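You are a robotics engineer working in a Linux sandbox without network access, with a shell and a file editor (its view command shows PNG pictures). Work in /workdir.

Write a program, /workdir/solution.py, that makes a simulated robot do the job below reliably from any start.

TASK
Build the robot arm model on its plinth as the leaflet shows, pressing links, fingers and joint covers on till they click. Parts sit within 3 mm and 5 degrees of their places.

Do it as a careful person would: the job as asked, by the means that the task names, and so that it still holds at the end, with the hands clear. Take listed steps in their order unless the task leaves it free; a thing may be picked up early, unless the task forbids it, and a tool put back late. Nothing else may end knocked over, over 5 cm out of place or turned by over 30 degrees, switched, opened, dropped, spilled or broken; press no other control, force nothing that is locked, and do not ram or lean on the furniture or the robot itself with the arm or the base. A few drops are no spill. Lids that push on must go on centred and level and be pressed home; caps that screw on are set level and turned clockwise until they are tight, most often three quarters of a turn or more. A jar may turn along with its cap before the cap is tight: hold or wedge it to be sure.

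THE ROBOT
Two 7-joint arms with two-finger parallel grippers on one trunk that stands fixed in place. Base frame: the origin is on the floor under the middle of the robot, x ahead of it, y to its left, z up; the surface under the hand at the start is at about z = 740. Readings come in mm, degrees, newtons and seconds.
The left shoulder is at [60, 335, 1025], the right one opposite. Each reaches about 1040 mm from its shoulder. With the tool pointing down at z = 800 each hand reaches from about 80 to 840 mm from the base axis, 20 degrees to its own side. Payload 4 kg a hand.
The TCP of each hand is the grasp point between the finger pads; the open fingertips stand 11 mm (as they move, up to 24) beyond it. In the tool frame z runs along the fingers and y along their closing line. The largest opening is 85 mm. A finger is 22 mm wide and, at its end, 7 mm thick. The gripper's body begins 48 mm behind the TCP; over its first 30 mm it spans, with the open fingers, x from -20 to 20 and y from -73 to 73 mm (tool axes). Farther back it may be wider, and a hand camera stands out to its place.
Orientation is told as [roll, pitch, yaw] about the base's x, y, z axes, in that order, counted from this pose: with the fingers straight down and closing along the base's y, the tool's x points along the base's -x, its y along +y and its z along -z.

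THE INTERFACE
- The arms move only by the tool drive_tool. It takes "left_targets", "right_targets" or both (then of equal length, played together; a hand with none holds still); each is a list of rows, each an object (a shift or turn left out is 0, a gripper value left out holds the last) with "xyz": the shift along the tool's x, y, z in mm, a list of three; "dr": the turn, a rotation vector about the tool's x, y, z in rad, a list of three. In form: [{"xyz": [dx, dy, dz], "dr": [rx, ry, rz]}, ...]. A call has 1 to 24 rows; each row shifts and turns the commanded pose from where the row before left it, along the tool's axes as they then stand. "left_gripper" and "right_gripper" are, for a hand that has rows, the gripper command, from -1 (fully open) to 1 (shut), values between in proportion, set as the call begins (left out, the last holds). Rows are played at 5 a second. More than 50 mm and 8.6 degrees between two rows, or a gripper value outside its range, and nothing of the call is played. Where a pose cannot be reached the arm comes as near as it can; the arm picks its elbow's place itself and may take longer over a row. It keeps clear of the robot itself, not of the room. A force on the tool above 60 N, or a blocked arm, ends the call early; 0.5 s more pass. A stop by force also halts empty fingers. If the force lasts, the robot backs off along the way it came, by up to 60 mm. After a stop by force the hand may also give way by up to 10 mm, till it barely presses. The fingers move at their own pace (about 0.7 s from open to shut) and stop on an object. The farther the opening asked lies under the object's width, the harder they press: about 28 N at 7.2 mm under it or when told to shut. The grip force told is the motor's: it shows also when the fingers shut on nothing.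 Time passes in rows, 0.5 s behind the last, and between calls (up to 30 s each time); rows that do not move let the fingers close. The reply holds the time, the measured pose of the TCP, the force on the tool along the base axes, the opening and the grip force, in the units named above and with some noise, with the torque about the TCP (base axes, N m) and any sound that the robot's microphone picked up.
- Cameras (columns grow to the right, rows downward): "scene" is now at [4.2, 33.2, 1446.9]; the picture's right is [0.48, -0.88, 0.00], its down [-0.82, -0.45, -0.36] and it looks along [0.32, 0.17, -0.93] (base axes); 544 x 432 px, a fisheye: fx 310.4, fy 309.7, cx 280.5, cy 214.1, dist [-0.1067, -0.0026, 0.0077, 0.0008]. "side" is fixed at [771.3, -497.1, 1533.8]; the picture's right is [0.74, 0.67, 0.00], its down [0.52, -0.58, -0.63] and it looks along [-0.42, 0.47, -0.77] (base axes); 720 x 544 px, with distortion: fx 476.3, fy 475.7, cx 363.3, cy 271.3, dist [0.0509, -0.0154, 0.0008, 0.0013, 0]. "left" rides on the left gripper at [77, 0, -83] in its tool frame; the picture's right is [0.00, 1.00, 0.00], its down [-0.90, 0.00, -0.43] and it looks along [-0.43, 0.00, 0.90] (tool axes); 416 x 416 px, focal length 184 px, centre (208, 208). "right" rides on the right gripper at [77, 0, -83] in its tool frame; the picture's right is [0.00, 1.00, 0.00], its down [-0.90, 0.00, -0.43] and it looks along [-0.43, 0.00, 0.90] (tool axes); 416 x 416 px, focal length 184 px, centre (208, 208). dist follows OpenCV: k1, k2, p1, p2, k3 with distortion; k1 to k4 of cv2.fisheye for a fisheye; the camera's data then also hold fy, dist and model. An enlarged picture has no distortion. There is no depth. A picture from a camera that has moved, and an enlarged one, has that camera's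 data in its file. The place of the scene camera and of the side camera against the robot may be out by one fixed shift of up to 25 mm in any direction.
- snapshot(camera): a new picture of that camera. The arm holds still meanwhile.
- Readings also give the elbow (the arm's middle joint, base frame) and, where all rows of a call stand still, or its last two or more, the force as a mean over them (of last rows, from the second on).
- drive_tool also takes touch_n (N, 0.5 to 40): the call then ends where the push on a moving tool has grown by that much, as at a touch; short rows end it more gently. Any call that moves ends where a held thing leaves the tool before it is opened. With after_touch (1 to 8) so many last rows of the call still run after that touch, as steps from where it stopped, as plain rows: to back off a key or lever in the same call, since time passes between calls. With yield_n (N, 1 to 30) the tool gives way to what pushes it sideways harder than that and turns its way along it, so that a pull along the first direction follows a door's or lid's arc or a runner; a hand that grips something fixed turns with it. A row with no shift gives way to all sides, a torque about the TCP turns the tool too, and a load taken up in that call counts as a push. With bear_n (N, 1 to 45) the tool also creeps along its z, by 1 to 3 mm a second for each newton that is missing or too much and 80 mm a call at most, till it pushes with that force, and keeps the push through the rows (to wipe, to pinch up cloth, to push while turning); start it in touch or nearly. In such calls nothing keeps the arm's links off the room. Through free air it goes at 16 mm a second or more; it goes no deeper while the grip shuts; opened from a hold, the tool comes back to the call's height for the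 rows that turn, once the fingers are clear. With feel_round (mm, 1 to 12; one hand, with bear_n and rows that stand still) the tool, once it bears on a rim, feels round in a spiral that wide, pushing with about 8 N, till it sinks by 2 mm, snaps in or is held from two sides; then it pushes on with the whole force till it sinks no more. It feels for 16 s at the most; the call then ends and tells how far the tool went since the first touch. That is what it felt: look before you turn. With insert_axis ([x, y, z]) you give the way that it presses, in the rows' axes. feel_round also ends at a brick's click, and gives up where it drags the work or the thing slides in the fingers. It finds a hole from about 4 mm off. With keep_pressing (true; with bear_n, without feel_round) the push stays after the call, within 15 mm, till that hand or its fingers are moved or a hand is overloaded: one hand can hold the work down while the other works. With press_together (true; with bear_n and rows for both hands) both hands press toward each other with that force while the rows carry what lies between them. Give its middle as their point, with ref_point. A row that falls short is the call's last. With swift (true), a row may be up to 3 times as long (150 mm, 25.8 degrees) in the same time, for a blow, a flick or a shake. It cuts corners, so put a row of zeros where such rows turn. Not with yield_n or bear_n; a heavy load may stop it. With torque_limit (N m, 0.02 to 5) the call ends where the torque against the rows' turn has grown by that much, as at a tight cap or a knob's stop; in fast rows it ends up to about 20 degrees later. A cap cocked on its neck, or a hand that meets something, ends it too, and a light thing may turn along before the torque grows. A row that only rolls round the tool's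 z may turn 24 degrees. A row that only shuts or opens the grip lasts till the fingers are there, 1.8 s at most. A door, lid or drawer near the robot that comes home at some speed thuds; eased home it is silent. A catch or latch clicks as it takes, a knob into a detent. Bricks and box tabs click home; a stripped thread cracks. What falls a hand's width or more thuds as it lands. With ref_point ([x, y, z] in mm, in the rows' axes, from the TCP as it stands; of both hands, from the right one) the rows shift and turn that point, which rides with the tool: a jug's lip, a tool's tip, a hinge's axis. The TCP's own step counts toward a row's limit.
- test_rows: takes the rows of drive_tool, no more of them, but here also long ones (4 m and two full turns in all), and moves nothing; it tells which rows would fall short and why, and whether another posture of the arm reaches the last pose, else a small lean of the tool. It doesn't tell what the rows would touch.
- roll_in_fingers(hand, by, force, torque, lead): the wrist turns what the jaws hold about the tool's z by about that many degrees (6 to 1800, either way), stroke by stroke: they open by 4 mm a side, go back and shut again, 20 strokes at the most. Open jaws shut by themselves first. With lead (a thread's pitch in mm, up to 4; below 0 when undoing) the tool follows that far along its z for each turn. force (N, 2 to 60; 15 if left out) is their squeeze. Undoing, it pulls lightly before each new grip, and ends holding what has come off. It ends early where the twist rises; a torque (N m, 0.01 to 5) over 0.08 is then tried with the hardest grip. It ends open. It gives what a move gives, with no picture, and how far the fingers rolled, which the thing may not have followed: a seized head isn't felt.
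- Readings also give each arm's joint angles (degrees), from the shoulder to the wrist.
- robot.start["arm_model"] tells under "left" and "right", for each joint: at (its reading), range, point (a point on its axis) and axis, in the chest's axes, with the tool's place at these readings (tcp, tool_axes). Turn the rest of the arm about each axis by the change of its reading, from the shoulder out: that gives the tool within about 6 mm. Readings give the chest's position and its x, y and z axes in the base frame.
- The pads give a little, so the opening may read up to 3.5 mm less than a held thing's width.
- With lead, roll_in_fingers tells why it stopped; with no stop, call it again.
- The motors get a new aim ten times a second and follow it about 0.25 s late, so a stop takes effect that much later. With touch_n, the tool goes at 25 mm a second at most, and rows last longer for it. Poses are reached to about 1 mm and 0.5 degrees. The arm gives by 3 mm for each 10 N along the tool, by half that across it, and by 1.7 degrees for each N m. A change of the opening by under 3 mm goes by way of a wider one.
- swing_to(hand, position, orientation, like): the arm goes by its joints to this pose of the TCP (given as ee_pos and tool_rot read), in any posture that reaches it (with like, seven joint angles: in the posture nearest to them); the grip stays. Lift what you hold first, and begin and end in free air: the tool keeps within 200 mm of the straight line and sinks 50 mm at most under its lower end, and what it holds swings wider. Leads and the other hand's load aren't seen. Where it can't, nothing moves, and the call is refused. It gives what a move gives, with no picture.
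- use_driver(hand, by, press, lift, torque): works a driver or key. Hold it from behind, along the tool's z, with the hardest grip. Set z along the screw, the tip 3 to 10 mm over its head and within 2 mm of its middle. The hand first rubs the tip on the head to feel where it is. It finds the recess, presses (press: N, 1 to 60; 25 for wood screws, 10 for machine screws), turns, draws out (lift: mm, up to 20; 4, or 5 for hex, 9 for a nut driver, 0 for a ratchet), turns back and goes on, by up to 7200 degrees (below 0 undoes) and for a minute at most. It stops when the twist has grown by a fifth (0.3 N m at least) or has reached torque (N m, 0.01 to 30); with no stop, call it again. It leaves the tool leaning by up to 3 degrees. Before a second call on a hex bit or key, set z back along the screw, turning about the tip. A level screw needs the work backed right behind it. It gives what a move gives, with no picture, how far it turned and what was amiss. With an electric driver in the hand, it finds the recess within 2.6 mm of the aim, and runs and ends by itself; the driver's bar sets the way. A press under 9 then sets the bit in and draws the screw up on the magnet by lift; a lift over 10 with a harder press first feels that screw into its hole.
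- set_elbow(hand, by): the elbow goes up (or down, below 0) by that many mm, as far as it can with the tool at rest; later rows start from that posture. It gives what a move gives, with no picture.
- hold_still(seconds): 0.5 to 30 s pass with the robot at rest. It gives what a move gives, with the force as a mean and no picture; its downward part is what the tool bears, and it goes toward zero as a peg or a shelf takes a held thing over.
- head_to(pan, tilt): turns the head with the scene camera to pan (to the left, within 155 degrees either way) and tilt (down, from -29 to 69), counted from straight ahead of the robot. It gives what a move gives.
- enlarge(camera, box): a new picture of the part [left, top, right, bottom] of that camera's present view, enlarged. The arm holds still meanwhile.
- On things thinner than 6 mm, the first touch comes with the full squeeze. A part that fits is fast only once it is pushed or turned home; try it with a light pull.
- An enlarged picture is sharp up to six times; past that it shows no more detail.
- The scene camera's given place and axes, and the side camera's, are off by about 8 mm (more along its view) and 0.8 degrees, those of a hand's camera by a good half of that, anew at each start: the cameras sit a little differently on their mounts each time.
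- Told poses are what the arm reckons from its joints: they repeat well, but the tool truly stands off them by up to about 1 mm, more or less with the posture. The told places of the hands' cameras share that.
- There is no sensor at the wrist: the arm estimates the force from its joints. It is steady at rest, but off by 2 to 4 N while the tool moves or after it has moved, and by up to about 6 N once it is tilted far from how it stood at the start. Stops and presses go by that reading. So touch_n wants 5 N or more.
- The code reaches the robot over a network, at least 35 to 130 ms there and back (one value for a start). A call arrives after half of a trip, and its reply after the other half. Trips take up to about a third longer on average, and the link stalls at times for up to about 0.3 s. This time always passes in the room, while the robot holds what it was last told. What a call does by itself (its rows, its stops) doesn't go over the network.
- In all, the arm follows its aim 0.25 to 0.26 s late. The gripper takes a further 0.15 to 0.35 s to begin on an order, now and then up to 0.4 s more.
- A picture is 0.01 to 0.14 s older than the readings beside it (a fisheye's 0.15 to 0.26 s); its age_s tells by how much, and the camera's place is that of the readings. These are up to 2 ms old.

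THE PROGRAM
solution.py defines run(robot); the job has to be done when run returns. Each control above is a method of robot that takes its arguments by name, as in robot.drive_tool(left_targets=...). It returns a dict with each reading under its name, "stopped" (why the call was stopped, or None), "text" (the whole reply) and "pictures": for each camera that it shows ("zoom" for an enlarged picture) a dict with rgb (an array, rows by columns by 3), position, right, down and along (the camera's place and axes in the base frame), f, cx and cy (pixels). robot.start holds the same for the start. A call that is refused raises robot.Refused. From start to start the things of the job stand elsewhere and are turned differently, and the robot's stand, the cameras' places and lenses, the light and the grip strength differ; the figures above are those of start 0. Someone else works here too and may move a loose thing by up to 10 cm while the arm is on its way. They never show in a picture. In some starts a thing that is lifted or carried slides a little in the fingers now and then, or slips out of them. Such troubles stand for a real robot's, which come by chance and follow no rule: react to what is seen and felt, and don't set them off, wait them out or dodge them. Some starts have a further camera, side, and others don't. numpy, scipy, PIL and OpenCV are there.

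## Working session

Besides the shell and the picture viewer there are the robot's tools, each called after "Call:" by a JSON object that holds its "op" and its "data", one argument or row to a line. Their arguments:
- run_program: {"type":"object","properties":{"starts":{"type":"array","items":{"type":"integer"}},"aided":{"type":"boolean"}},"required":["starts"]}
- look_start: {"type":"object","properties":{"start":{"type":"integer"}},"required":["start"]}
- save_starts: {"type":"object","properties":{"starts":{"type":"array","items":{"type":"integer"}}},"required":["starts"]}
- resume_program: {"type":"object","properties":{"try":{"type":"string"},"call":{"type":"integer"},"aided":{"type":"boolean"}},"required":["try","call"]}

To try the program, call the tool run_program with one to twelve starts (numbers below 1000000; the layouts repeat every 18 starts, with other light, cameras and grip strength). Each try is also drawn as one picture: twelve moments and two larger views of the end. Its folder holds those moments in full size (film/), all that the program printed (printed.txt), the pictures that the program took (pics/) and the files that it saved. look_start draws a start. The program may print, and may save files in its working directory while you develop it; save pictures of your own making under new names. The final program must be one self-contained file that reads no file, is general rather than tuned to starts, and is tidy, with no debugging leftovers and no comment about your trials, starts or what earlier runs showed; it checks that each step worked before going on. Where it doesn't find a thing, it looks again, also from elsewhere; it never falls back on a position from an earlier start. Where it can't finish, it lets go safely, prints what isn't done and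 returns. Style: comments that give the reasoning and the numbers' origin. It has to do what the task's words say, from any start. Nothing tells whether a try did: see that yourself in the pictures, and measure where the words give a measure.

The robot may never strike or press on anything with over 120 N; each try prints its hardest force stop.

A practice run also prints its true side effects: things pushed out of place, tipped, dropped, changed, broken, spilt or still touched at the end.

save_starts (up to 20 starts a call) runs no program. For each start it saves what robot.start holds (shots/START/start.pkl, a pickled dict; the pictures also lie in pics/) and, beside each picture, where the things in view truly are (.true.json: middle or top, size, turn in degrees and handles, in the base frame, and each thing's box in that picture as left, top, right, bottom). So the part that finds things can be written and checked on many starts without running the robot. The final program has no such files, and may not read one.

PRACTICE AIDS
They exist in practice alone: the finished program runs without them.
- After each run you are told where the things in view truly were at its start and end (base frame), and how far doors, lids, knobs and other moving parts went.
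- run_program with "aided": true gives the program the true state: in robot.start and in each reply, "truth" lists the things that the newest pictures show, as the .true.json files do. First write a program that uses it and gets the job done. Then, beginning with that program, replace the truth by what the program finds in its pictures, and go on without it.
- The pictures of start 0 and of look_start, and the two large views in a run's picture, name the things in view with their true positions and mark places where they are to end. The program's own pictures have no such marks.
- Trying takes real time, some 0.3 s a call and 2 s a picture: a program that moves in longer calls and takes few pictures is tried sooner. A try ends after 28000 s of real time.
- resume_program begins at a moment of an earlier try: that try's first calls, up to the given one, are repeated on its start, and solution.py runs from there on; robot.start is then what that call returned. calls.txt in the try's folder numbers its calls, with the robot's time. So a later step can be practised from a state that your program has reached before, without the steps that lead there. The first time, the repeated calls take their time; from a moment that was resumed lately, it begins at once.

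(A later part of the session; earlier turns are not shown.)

```bash
cd /workdir && ls -la . src tmp | head -120 && wc -l src/*.py && cat mk.sh
```

```text
.:
total 148
drwxr-xr-x  8 agent agent  4096 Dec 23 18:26 .
drwxr-xr-x 22 root  root   4096 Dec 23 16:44 ..
-rw-r--r--  1 agent agent  2578 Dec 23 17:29 devlib.py
-rw-r--r--  1 agent agent  1796 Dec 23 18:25 lib.py
-rwxr-xr-x  1 agent agent   118 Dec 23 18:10 mk.sh
-rw-r--r--  1 agent agent   972 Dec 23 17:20 mont.py
drwxr-xr-x  2 agent agent  4096 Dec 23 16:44 pics
-rw-r--r--  1 agent agent  1584 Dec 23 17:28 rect.py
-rw-r--r--  1 agent agent  1663 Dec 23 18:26 replay.py
drwxr-xr-x 43 agent agent  4096 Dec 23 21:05 runs
drwxr-xr-x 20 agent agent  4096 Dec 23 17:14 shots
-rw-r--r--  1 agent agent 89771 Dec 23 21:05 solution.py
drwxr-xr-x  2 agent agent  4096 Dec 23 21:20 src
drwxr-xr-x  3 agent agent  4096 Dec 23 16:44 start0
drwxr-xr-x  2 agent agent  4096 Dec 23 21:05 tmp

src:
total 128
drwxr-xr-x 2 agent agent  4096 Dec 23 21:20 .
drwxr-xr-x 8 agent agent  4096 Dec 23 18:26 ..
-rw-r--r-- 1 agent agent  2022 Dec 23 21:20 a_head.py
-rw-r--r-- 1 agent agent 13564 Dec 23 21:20 b_parts.py
-rw-r--r-- 1 agent agent  9109 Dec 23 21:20 c_vision.py
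-rw-r--r-- 1 agent agent  3524 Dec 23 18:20 d_kin.py
-rw-r--r-- 1 agent agent  3368 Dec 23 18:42 dbg.py
-rw-r--r-- 1 agent agent  5522 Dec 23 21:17 e_arm.py
-rw-r--r-- 1 agent agent  9778 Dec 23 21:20 f_room.py
-rw-r--r-- 1 agent agent 11594 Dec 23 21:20 g_find.py
-rw-r--r-- 1 agent agent  6095 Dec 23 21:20 g_gfallen.py
-rw-r--r-- 1 agent agent 13937 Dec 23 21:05 h_look.py
-rw-r--r-- 1 agent agent  6392 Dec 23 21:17 i_move.py
-rw-r--r-- 1 agent agent 12971 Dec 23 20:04 j_build.py

tmp:
total 10012
drwxr-xr-x 2 agent agent    4096 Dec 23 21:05 .
drwxr-xr-x 8 agent agent    4096 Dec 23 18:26 ..
-rw-r--r-- 1 agent agent  679468 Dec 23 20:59 a.png
-rw-r--r-- 1 agent agent 2409933 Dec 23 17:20 b.png
-rw-r--r-- 1 agent agent    3150 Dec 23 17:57 ba.pkl
-rw-r--r-- 1 agent agent    2654 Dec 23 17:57 ba.py
-rw-r--r-- 1 agent agent    9589 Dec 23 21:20 e1.py
-rw-r--r-- 1 agent agent     421 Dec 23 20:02 ed.py
-rw-r--r-- 1 agent agent    7002 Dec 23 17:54 fits.pkl
-rw-r--r-- 1 agent agent     940 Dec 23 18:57 gaps.py
-rw-r--r-- 1 agent agent  647661 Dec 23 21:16 m.png
-rw-r--r-- 1 agent agent     907 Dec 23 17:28 r2.py
-rw-r--r-- 1 agent agent    1554 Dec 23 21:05 scatter.py
-rw-r--r-- 1 agent agent 3240452 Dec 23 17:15 scene0.png
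-rw-r--r-- 1 agent agent 3184873 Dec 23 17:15 scene1.png
-rw-r--r-- 1 agent agent    1102 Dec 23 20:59 slips.py
-rw-r--r-- 1 agent agent    1390 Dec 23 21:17 t.py
-rw-r--r-- 1 agent agent    1417 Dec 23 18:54 vis.py
-rw-r--r-- 1 agent agent     466 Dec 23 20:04 x.py
-rw-r--r-- 1 agent agent    2952 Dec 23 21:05 x2.py
-rw-r--r-- 1 agent agent    1056 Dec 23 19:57 y.py
   82 src/a_head.py
  279 src/b_parts.py
  178 src/c_vision.py
   74 src/d_kin.py
   54 src/dbg.py
  122 src/e_arm.py
  204 src/f_room.py
  210 src/g_find.py
  120 src/g_gfallen.py
  252 src/h_look.py
  124 src/i_move.py
  274 src/j_build.py
 1973 total
#!/bin/bash
# mk.sh test.py : dev solution = src + logging + test main
cat src/[a-y]_*.py src/dbg.py $1 > solution.py
```

```bash
cd /workdir && cat src/a_head.py src/b_parts.py src/c_vision.py
```

```text
import itertools

import cv2
import numpy as np
from scipy.cluster.hierarchy import fcluster, linkage
from scipy.spatial import ConvexHull, cKDTree
from scipy.spatial.transform import Rotation

X, Y, Z = np.eye(3)
TOOL_DOWN = np.diag([-1.0, 1.0, -1.0])      # the tool's axes at roll = pitch = yaw = 0


class Trouble(Exception):
    """A step did not work; the caller looks again and tries anew."""


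# --------------------------------------------------------------------------------------
# Poses: 4 x 4 matrices in mm
# --------------------------------------------------------------------------------------

def pose(R=np.eye(3), p=(0, 0, 0)):
    T = np.eye(4)
    T[:3, :3], T[:3, 3] = R, p
    return T


def shift(*p):
    return pose(p=np.ravel(p))


def turn(axis, degrees):
    return pose(cv2.Rodrigues(np.asarray(axis, float) * np.radians(degrees))[0])


def inv(T):
    return pose(T[:3, :3].T, -T[:3, :3].T @ T[:3, 3])


def apply(T, points):
    return np.asarray(points, float) @ T[:3, :3].T + T[:3, 3]


def rotvec(T):
    return Rotation.from_matrix(T[:3, :3]).as_rotvec()


def from_six(d):
    """The pose made of a shift (mm) and a rotation vector (rad)."""
    return pose(cv2.Rodrigues(np.array(d[3:], float))[0], d[:3])


def to_six(T):
    return np.r_[T[:3, 3], rotvec(T)]


def apart(A, B):
    """Distance (mm) and angle (degrees) between two poses."""
    d = to_six(inv(A) @ B)
    return np.linalg.norm(d[:3]), np.degrees(np.linalg.norm(d[3:]))


def unit(v):
    return v / np.linalg.norm(v, axis=-1, keepdims=True)


def slant(v):
    """A unit vector's angle from straight up, in degrees."""
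    return np.degrees(np.arccos(np.clip(v[2], -1, 1)))


def heading(T):
    return np.degrees(np.arctan2(T[1, 0], T[0, 0]))


def levelled(T, z):
    """The same place and heading, flat at that height."""
    return shift(T[0, 3], T[1, 3], z) @ turn(Z, heading(T))


def tool_pose(position, rpy):
    return pose(Rotation.from_euler("xyz", rpy, degrees=True).as_matrix() @ TOOL_DOWN, position)


# --------------------------------------------------------------------------------------
# The kit
#
# Sizes are those of the parts, measured in enlarged pictures. A part's frame has its origin
# in the mouth of its socket, x to the model's right, y up in the finished model and z out of
# its face, so a part that lies pegs up has z up and its origin on the table.
# --------------------------------------------------------------------------------------

def circle(x, y, radius, n=48):
    a = np.arange(n) * 2 * np.pi / n
    return np.c_[x + radius * np.cos(a), y + radius * np.sin(a)]


def hull(*points):
    points = np.vstack(points)
    return points[cv2.convexHull(points.astype(np.float32), returnPoints=False)[:, 0]]


def prism(outline, z0, z1, chamfer=0.0):
    """The corners of a convex prism with chamfered ends."""
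    along = unit(np.roll(outline, -1, 0) - outline)
    inward = np.c_[-along[:, 1], along[:, 0]]
    before = np.roll(inward, 1, 0)
    end = outline + chamfer * (inward + before) / (1 + np.sum(inward * before, 1))[:, None]
    rings = ((end, z0), (outline, z0 + chamfer), (outline, z1 - chamfer), (end, z1))
    return np.vstack([np.c_[ring, np.full(len(ring), z)] for ring, z in rings])


def box(x, y, z):
    return np.array(list(itertools.product(x, y, z)), float)


def surface(piece, gap=5.0):
    """Points at most about gap mm apart over a piece, taken as a prism along z."""
    outline = hull(piece[:, :2]).astype(np.float32)
    low, high = piece.min(0), piece.max(0)
    x, y, z = (np.linspace(a, b, int((b - a) / gap) + 2) for a, b in zip(low, high))
    flat = [p for p in itertools.product(x, y) if cv2.pointPolygonTest(outline, p, False) >= 0]
    for a, b in zip(outline, np.roll(outline, -1, 0)):
        flat += list(np.linspace(a, b, int(np.linalg.norm(b - a) / gap) + 1, endpoint=False))
    return np.array([(*p, h) for p in flat for h in z[[0, -1]]])


class Kind:
    """A part's colour and shape: convex pieces, the plate first; pegs are (x, y, radius, length)."""

    def __init__(self, name, colour, outline, thick, pegs=(), more=(), foot=0.0):
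        self.name, self.colour, self.thick, self.pegs = name, colour, thick, pegs
        self.solid = [prism(outline, foot, thick, min(0.7, thick - foot)), *more]
        self.pieces = self.solid + [prism(circle(x, y, r, 16), thick, thick + length)
                                    for x, y, r, length in pegs]
        self.corners = np.vstack(self.pieces)
        self.points = np.vstack([surface(piece) for piece in self.pieces])
        self.middle = np.r_[(self.corners.min(0) + self.corners.max(0))[:2] / 2, (foot + thick) / 2]
        self.radius = np.linalg.norm((self.corners - self.middle)[:, :2], axis=1).max()

    def peg_length(self, at):
        return next(length for x, y, _, length in self.pegs if (x, y) == at)


def rounded(xs, ys, radius):
    return hull(*(circle(x, y, radius) for x in xs for y in ys))


ELBOW = (-35, 92)                       # from the shoulder, on the upper arm
WRIST = (108, 22)                       # from the elbow, on the forearm
KNUCKLES = ((-17, -35), (17, -35))      # from the wrist, on the gripper body
HOLE = (-18, 26)                        # the middle of the plinth's hole; its label is at -y
TENON = np.vstack([box((-16, 16), (-70.8, -52), (0,)), box((-12, 12), (-70.8, -52), (20,)),
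                   box((-14.6, 14.6), (-72,), (1.2,)), box((-11, 11), (-72,), (18.8,))])

PLINTH = Kind("plinth", "grey", rounded((-63, 63), (-44, 44), 12), 26)
LABEL = Kind("plinth's label", "yellow", hull(box((-56, 56), (-50, -32), (0,))[:, :2]), 26, foot=26)
POST = Kind("shoulder post", "green", hull(circle(0, 0, 25.9), [(-23, -52), (23, -52)]), 20,
            [(0, 0, 10, 11)], [TENON])
UPPER = Kind("upper arm", "blue", hull(circle(0, 0, 23.9), circle(*ELBOW, 19.9)), 16,
             [(*ELBOW, 8.5, 10), (0, 0, 7.5, 7)])
FORE = Kind("forearm", "green", hull(circle(0, 0, 19.9), circle(*WRIST, 15.9)), 14,
            [(*WRIST, 7, 9), (0, 0, 7, 7)])
BODY = Kind("gripper body", "blue", hull(circle(0, 0, 15.95), rounded((-23, 23), (-41, -29), 4)), 14,
            [(*KNUCKLES[0], 4.8, 8), (*KNUCKLES[1], 4.8, 8), (0, 0, 6, 7)])
FINGER = Kind("finger", "orange", hull(circle(0, 0, 9), circle(0, -40, 4)), 12)
LARGE, MEDIUM, SMALL = (Kind(f"{size} cover", "grey", hull(circle(0, 0, radius)), 11)
                        for size, radius in (("large", 19), ("medium", 16), ("small", 13)))
COVERS = (LARGE, MEDIUM, SMALL)
KINDS = (POST, UPPER, FORE, BODY, FINGER, *COVERS)


class Thing:
    """A part at a pose."""

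    def __init__(self, kind, T=np.eye(4)):
        self.kind, self.T = kind, T

    def middle(self):
        return apply(self.T, self.kind.middle)

    def corners(self):
        return apply(self.T, self.kind.corners)

    def pieces(self):
        return [apply(self.T, piece) for piece in self.kind.pieces]

    def points(self):
        return apply(self.T, self.kind.points)

    def tilt(self):
        """0 degrees when its face is up, 90 on its edge, 180 face down."""
        return slant(self.T[:3, 2])


# --------------------------------------------------------------------------------------
# The hand, and ways to hold the parts
# --------------------------------------------------------------------------------------

def tip_length(opening):
    """How far the fingertips stand beyond the TCP (11 mm open, 24 mm shut; their link swings)."""
    return float(np.interp(opening, [0, 20, 40, 60, 85], [24, 24, 22.6, 19.1, 11.2]))


def finger_boxes(opening):
    """Boxes (x, y and z ranges in the tool frame) round the pads, then round the links behind them."""
    tip, half = tip_length(opening), opening / 2
    one = np.array([((-11, 11), (half, half + 7.5), (tip - 38, tip)),
                    ((-11, 11), (half + 7, half + 15), (tip - 50, tip - 14)),
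                    ((-20, 20), (half - 4, half + 15), (-48, tip - 38)),
                    ((-14, 14), (half + 15, half + 33), (-48, tip - 44)),
                    ((-20, 20), (0, 73), (-78, -48))])
    other = one.copy()
    other[:, 1] = -one[:, 1, ::-1]
    return np.stack([one, other], 1).reshape(-1, 3, 2)


# The rest of the hand, as seen in pictures: the gripper's housing, the camera, the wrist's visor.
HAND = np.array([((-62, 40), (-45, 45), (-145, -70)),
                 ((0, 93), (-16, 16), (-110, -68)),
                 ((0, 88), (-47, 47), (-195, -145))], float)
LIMBS = np.array([46, 52, 55])      # radii of the wrist, the forearm and the upper arm
STEEPEST = 60                       # degrees from upright; beyond that the hand meets the table


def from_hand(points, opening):
    """How far each point (tool frame) is from the hand."""
    boxes = np.vstack([finger_boxes(opening), HAND])
    outside = np.abs(points[:, None] - boxes.mean(2)) - np.ptp(boxes, axis=2) / 2
    return np.linalg.norm(np.maximum(outside, 0), axis=2).min(1)


def undersides(T, opening):
    """The height of the lowest corner of each of the hand's boxes, the two pads first."""
    return T[2, 3] + (np.vstack([finger_boxes(opening), HAND]) * T[2, :3, None]).min(2).sum(1)


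def across(kind, at, side):
    """A frame in the middle between two pads that close on the part's sides, and their distance."""
    frame = shift(*at, 0) @ turn(Z, side)
    x, y, _ = apply(inv(frame), kind.points).T
    y = y[np.abs(x) <= 11]          # a pad is 22 mm wide
    return frame @ shift(0, (y.max() + y.min()) / 2, 0), np.ptp(y)


class Grip:
    """The tool's pose G in a part's frame, the part's width there, and the opening to come with."""

    def __init__(self, G, width, play=16.0, rank=0):
        self.G, self.width, self.opening = G, width, min(width + play, 85)
        self.rank = rank        # the lower, the safer


class Hold(Grip):
    """A grip on a part that lies face up: where, with the camera toward which side, leaning how far.

    The lean is about the closing line, toward the camera, so the pads stay flat on the part's
    sides. The fingertips end lift mm over the part's back: they touch neither the table nor,
    later, the part that it is pressed on.
    """

    def __init__(self, kind, at, side, lean=0, width=None, lift=2.0, **rest):
        frame, width = (shift(*at, 0) @ turn(Z, side), width) if width else across(kind, at, side)
        self.side, self.lean = side, lean
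        low_corner = 11 * np.sin(np.radians(abs(lean)))
        super().__init__(frame @ shift(-lean / 6, 0, lift + low_corner) @ turn(Y, lean) @ turn(X, 180)
                         @ shift(0, 0, -tip_length(width - 2)), width, **rest)


def direction(v):
    return np.degrees(np.arctan2(v[1], v[0]))


# For building, a part is held at its socket, so that the push goes straight through the grip.
# The three low joints get a lean, which lifts the level arm clear of what lies on the table.
BUILD = {POST: ((0, -2), 90, 15), UPPER: ((-1, 3), direction(ELBOW), 15),
         FORE: ((4, 1), direction(WRIST), 0), BODY: ((0, -14.5), 180, 0), FINGER: ((0, -3), 90, 0),
         LARGE: ((0, 0), 90, 8), MEDIUM: ((0, 0), 90, 0), SMALL: ((0, 0), 90, 0)}


# For carrying, it is held near its middle where there is room.
CARRY = {POST: [((0, -8), 90)],
         UPPER: [(np.multiply(ELBOW, share), direction(ELBOW)) for share in (0.45, 0.1, 0.9)],
         FORE: [(np.multiply(WRIST, share), direction(WRIST)) for share in (0.45, 0.1, 0.9)],
         BODY: [((0, -14.5), 0), ((0, -35), 90)],
         FINGER: [((0, -8), 90), ((0, -17), 0), ((0, -8), 60), ((0, -8), 120)],
         **{kind: [((0, 0), side) for side in range(0, 180, 30)] for kind in COVERS}}


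def carrying_holds(kind):
    """The holds for moving a part about the table, the upright ones first."""
    if kind is PLINTH:      # too wide for the jaws, but the wall between its hole and its back is not
        return [Hold(kind, (HOLE[0], 46), side, lean, width=20, lift=12, play=6)
                for lean in (0, -12) for side in (0, 180)]
    holds = [Hold(kind, at, side + back, lean, rank=rank * (kind not in COVERS))
             for lean in (0, -20, 20, -35, -48) for rank, (at, side) in enumerate(CARRY[kind]) for back in (0, 180)]
    # A part with no room beside it is taken by a peg, the pads in line with its weight.
    return holds + [Hold(kind, (x, y), direction(kind.middle - (x, y, 0)) + side, width=2 * radius,
                         lift=kind.thick + 1, play=10)
                    for x, y, radius, _ in kind.pegs[:1] for side in (90, 270)]


def pinches(thing):
    """Grips on a part however it lies: on its sides or on face and back, from wherever is open."""
    kind, floor, found = thing.kind, thing.corners()[:, 2].min(), []
    lines = [(frame @ shift(0, 0, kind.thick / 2), width)
             for frame, width in (across(kind, *grip) for grip in CARRY[kind])]
    lines.append((shift(kind.middle) @ turn(X, 90), kind.thick))
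    for rank, (frame, width) in enumerate(lines):
        tip = tip_length(width - 2)
        for angle, back in itertools.product(range(0, 360, 6), (0, 180)):
            T = thing.T @ frame @ turn(Y, angle) @ turn(Z, back)
            if slant(-T[:3, 2]) > STEEPEST or slant(T[:3, 1] * np.sign(T[2, 1])) < 55:
                continue
            depth = 9
            if rank == len(lines) - 1:      # face and back: only 17 mm in from the edge, to let it lean far
                x, _, z = apply(inv(T), thing.points()).T
                depth = min(depth, 17 + z[np.abs(x) < 6].min())
            T = T @ shift(0, 0, depth - tip)
            up = unit(Z - T[:3, 1] * T[2, 1])       # along the pads
            rise = max(floor + 3 - undersides(T, width + 16)[:2].min(), 0) / up[2]
            grip = Grip(inv(thing.T) @ shift(up * rise) @ T, width, rank=rank * (kind not in COVERS))
            if rise < 12.5 and from_hand(apply(inv(grip.G), kind.points), grip.opening).min() > 3:
                found.append(grip)
    return found


def tipped(kind, grip, degrees):
    """The pose of a face-up part after it is tipped up by so much, toward an upright hand."""
    toward = unit(-grip.G[:3, 2] * (1, 1, 0) + 1e-6 * X)
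    far_edge = shift(toward * (kind.corners @ toward).min())
    T = far_edge @ turn(np.cross(toward, Z), degrees) @ inv(far_edge)
    return shift(0, 0, -apply(T, kind.corners)[:, 2].min()) @ T


class Step:
    """A step of the leaflet: a part, its seat in the plinth's frame, and the step that bears it."""

    def __init__(self, kind, host=None, at=(0, 0), name=None):
        self.kind, self.host, self.name = kind, host, name or kind.name
        self.hold = Hold(kind, *BUILD[kind])
        if host is None:    # upright in the hole, its shoulders on the plinth, its peg to the label
            self.seat = shift(HOLE[0], HOLE[1] + POST.thick / 2, PLINTH.thick + 52) @ turn(X, 90)
        else:
            self.seat = host.seat @ shift(*at, host.kind.thick)
        self.way = -Z if host is None else Y        # the way it goes in, in the plinth's frame
        self.depth = 20 if host is None else host.kind.peg_length(at)
        # The rearmost part on the joint's axis is the one to brace.
        self.backing = host.host if host and host.host and at == (0, 0) else host


def leaflet():
    post = Step(POST)
    upper = Step(UPPER, post)
    fore = Step(FORE, upper, ELBOW)
    body = Step(BODY, fore, WRIST)
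    fingers = [Step(FINGER, body, at, f"{which} finger") for at, which in zip(KNUCKLES, ("inner", "outer"))]
    return [post, upper, fore, body, *fingers, Step(SMALL, body), Step(MEDIUM, fore), Step(LARGE, upper)]



STEPS = leaflet()

# --------------------------------------------------------------------------------------
# Measuring: a known shape is fitted to the edges in pictures
# --------------------------------------------------------------------------------------

class View:
    """A picture without distortion, and the camera's pose (x right, y down, z along)."""

    def __init__(self, picture, mount_error=np.eye(4), hidden=()):
        axes = np.array([picture["right"], picture["down"], picture["along"]]).T
        self.told = pose(Rotation.from_matrix(axes).as_matrix(), picture["position"])
        self.T = self.told @ mount_error
        self.rgb = np.asarray(picture["rgb"], np.float32)
        self.f = picture["f"]
        self.centre = np.array([picture["cx"], picture["cy"]]) - 0.5    # in array indices
        self.size = np.array(self.rgb.shape[1::-1])
        self.hidden = list(hidden)      # convex pieces (base frame) that cover part of the view

    def project(self, points, T=None):
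        v = apply(inv(self.T if T is None else T), points)
        return self.centre + self.f * v[..., :2] / np.maximum(v[..., 2:], 1.0)

    def rays(self, pixels):
        flat = (np.asarray(pixels, float) - self.centre) / self.f
        return np.concatenate([flat, np.ones_like(flat[..., :1])], -1) @ self.T[:3, :3].T

    def on_level(self, pixels, z):
        rays = self.rays(pixels)
        return self.T[:3, 3] + rays * (z - self.T[2, 3]) / rays[..., 2:]

    def scale(self, point):
        """Pixels to a millimetre at that point."""
        return self.f / max(apply(inv(self.T), point)[2], 1.0)

    def mask(self, pieces, margin=0):
        mask = np.zeros(self.rgb.shape[:2], np.uint8)
        for piece in pieces:
            depth = apply(inv(self.T), piece)[:, 2] - 15        # what is nearer than that is cut off
            front, back = piece[depth > 0, None], piece[depth <= 0]
            if not len(front):
                continue
            share = depth[depth > 0, None] / (depth[depth > 0, None] - depth[depth <= 0])
            cut = np.concatenate([front, front + share[..., None] * (back - front)], 1).reshape(-1, 3)
            corners = cv2.convexHull(np.round(np.clip(self.project(cut), -1e6, 1e6)).astype(np.int32))
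            cv2.fillConvexPoly(mask, corners, 1)
            if margin:
                cv2.polylines(mask, [corners], True, 1, 2 * margin + 1)
        return mask


def sample(picture, pixels):
    """The picture's values at rows of pixels, in batches that OpenCV takes."""
    return np.concatenate([cv2.remap(picture, rows, None, cv2.INTER_LINEAR, borderMode=cv2.BORDER_REPLICATE)
                           for rows in np.array_split(pixels.astype(np.float32), len(pixels) // 30000 + 1)])


def likeness(rgb, colour):
    """0 to 1: how much a pixel has that colour. Ratios of channels hold in shadow too.

    Grey has no such scale: it is only darker and bluer than the table beside it, and not coloured.
    """
    r, g, b = np.moveaxis(rgb, -1, 0)
    if colour == "grey":
        value = rgb.max(-1) + 10
        return (2 * np.clip(np.log((b + 10) / (r + 10)), -0.25, 0.15) - np.log(value)
                - 4 * np.maximum(np.ptp(rgb, axis=-1) / value - 0.17, 0))
    lead = {"green": g - np.maximum(r, 0.8 * b + 0.2 * r),
            "blue": b - np.maximum(r, 0.7 * g + 0.3 * r),
            "orange": np.minimum(r - b, 2 * (r - g)) * 0.6,
            "yellow": np.minimum(np.minimum(r, g) - b, 2 * g - r - b + 10)}[colour]
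    return np.clip((lead / (rgb.max(-1) + 12) - 0.08) / 0.17, 0, 1)


def rim_points(view, T, kind, around=()):
    """Points (in the part's frame) on its outline in the view, and the outward normals there."""
    points, normals = [], []
    for piece in kind.solid:
        pixels = view.project(apply(T, piece))
        ring = cv2.convexHull(pixels.astype(np.float32), returnPoints=False)[:, 0]
        a, b = ring, np.roll(ring, -1)
        side = pixels[b] - pixels[a]
        length = np.linalg.norm(side, axis=1) + 1e-9
        ends = np.cumsum(length)
        spots = np.arange(1, ends[-1], np.clip(ends[-1] / 150, 2, 6))
        k = np.searchsorted(ends, spots)
        share = (1 - (ends[k] - spots) / length[k])[:, None]
        point = piece[a[k]] * (1 - share) + piece[b[k]] * share
        normal = (side / length[:, None])[k] @ np.array([[0, -1], [1, 0]])
        others = [apply(T, other) for other in kind.pieces if other is not piece]
        covered = view.mask([*others, *around, *view.hidden], 3)
        covered[:4], covered[-4:], covered[:, :4], covered[:, -4:] = 1, 1, 1, 1
        u = np.clip(np.round(view.project(apply(T, point))), 0, view.size - 1).astype(int)
        seen = covered[u[:, 1], u[:, 0]] == 0
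        points.append(point[seen])
        normals.append(normal[seen])
    return np.vstack(points), np.vstack(normals)


def find_edges(view, pixels, normals, colour, reach):
    """How far (px) along each normal the part really ends; NaN where no such edge is in reach."""
    step, depth = 0.5, 7        # each side of an edge is averaged over 7 steps of half a pixel
    s = np.arange(-round(reach / step) - depth, round(reach / step) + depth + 1) * step
    line = pixels[:, None] + s[None, :, None] * normals[:, None]
    across = (normals @ np.array([[0, 1], [-1, 0]]))[:, None]
    rgb = np.mean([sample(view.rgb, line + k * across) for k in (-1.5, 0, 1.5)], 0)
    total = np.cumsum(likeness(rgb, colour), 1) / depth
    fall = 2 * total[:, depth:-depth] - total[:, :-2 * depth] - total[:, 2 * depth:]
    if colour == "grey":        # on the plinth, a cover may be the lighter one
        fall = np.maximum(fall, -0.6 * fall)
    rows = np.arange(len(pixels))
    best = np.argmax(fall - 0.25 * np.abs(s[depth:-depth]) / max(reach, 3), 1)
    clear = fall[rows, best] > (0.2 if colour == "grey" else 0.35)
    # The colour ratio tells which edge it is, the steepest change next to it tells where.
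    slope = np.linalg.norm(rgb[:, 2:] - rgb[:, :-2], axis=2)
    near = best[:, None] + depth - 1 + np.arange(-4, 5)
    peak = near[rows, np.argmax(slope[rows[:, None], near], 1)]
    before, at, after = (slope[rows, peak + k] for k in (-1, 0, 1))
    fine = np.clip(0.5 * (before - after) / np.minimum(before - 2 * at + after, -1e-6), -1, 1)
    found = s[peak + 1] + fine * step
    spot = pixels + found[:, None] * normals
    clear &= np.all((spot > 2) & (spot < view.size - 3), 1)
    return np.where(clear, found, np.nan)


def match(view, T, kind, reach_mm, around=()):
    """Rim points with the edge pixels found for them, and how many points were tried."""
    points, normals = rim_points(view, T, kind, around)
    if not len(points):
        return points, normals, normals, 0
    pixels = view.project(apply(T, points))
    reach = max(2.0, reach_mm * view.scale(apply(T, kind.middle)))
    off = find_edges(view, pixels, normals, kind.colour, reach)
    ok = np.isfinite(off)
    return points[ok], normals[ok], (pixels + off[:, None] * normals)[ok], len(points)


def solve_robustly(misses, d, spread, cut):
    """Gauss-Newton on misses(d) in px, with Tukey's weights; d has the given prior spread."""
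    nudge = np.diag(spread) * 1e-3
    for _ in range(4):
        miss = misses(d)
        J = np.array([misses(d + n) - miss for n in nudge]).T * 1e3
        weight = np.clip(1 - (miss / cut) ** 2, 0, 1) ** 2 / (0.5 * cut) ** 2
        normal = J.T @ (J * weight[:, None]) + np.eye(len(d))
        d = d - spread * np.linalg.solve(normal, J.T @ (weight * miss) + d / spread)
    return d


def spread_of(shifts, turns):
    return np.r_[np.broadcast_to(shifts, 3), np.radians(np.broadcast_to(turns, 3))]


def fit(parts, guess, views, spread, reach=5.0, around=(), prior=None):
    """The pose of a rigid group of parts, and the share of its visible rim that lies on an edge.

    spread tells how far the pose may be from the prior (else the guess), along and about the
    group's own axes; around are other pieces, over which the rim is not used.
    """
    prior = guess if prior is None else prior
    d = to_six(inv(prior) @ guess)
    scale = max(view.scale(apply(guess, parts[-1].middle())) for view in views)
    for mm in [*np.geomspace(reach, 0.6, 5), 0.5]:
        T, found = prior @ from_six(d), []
        for view, part in itertools.product(views, parts):
            others = [apply(T, piece) for other in parts if other is not part for piece in other.pieces()]
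            points, *rest = match(view, T @ part.T, part.kind, mm, [*around, *others])
            found.append((view, apply(part.T, points), *rest))
        if sum(len(m[1]) for m in found) < 12:
            return guess, 0.0

        def misses(d):
            T = prior @ from_six(d)
            return np.concatenate([np.sum((view.project(apply(T, points)) - edges) * normals, 1)
                                   for view, points, normals, edges, _ in found])

        d = solve_robustly(misses, d, spread, max(1.2, 1.3 * mm * scale * min(1, mm)))
    close = np.abs(misses(d)) < max(0.8, 0.25 * scale)
    return prior @ from_six(d), close.sum() / max(sum(m[4] for m in found), 40)
```

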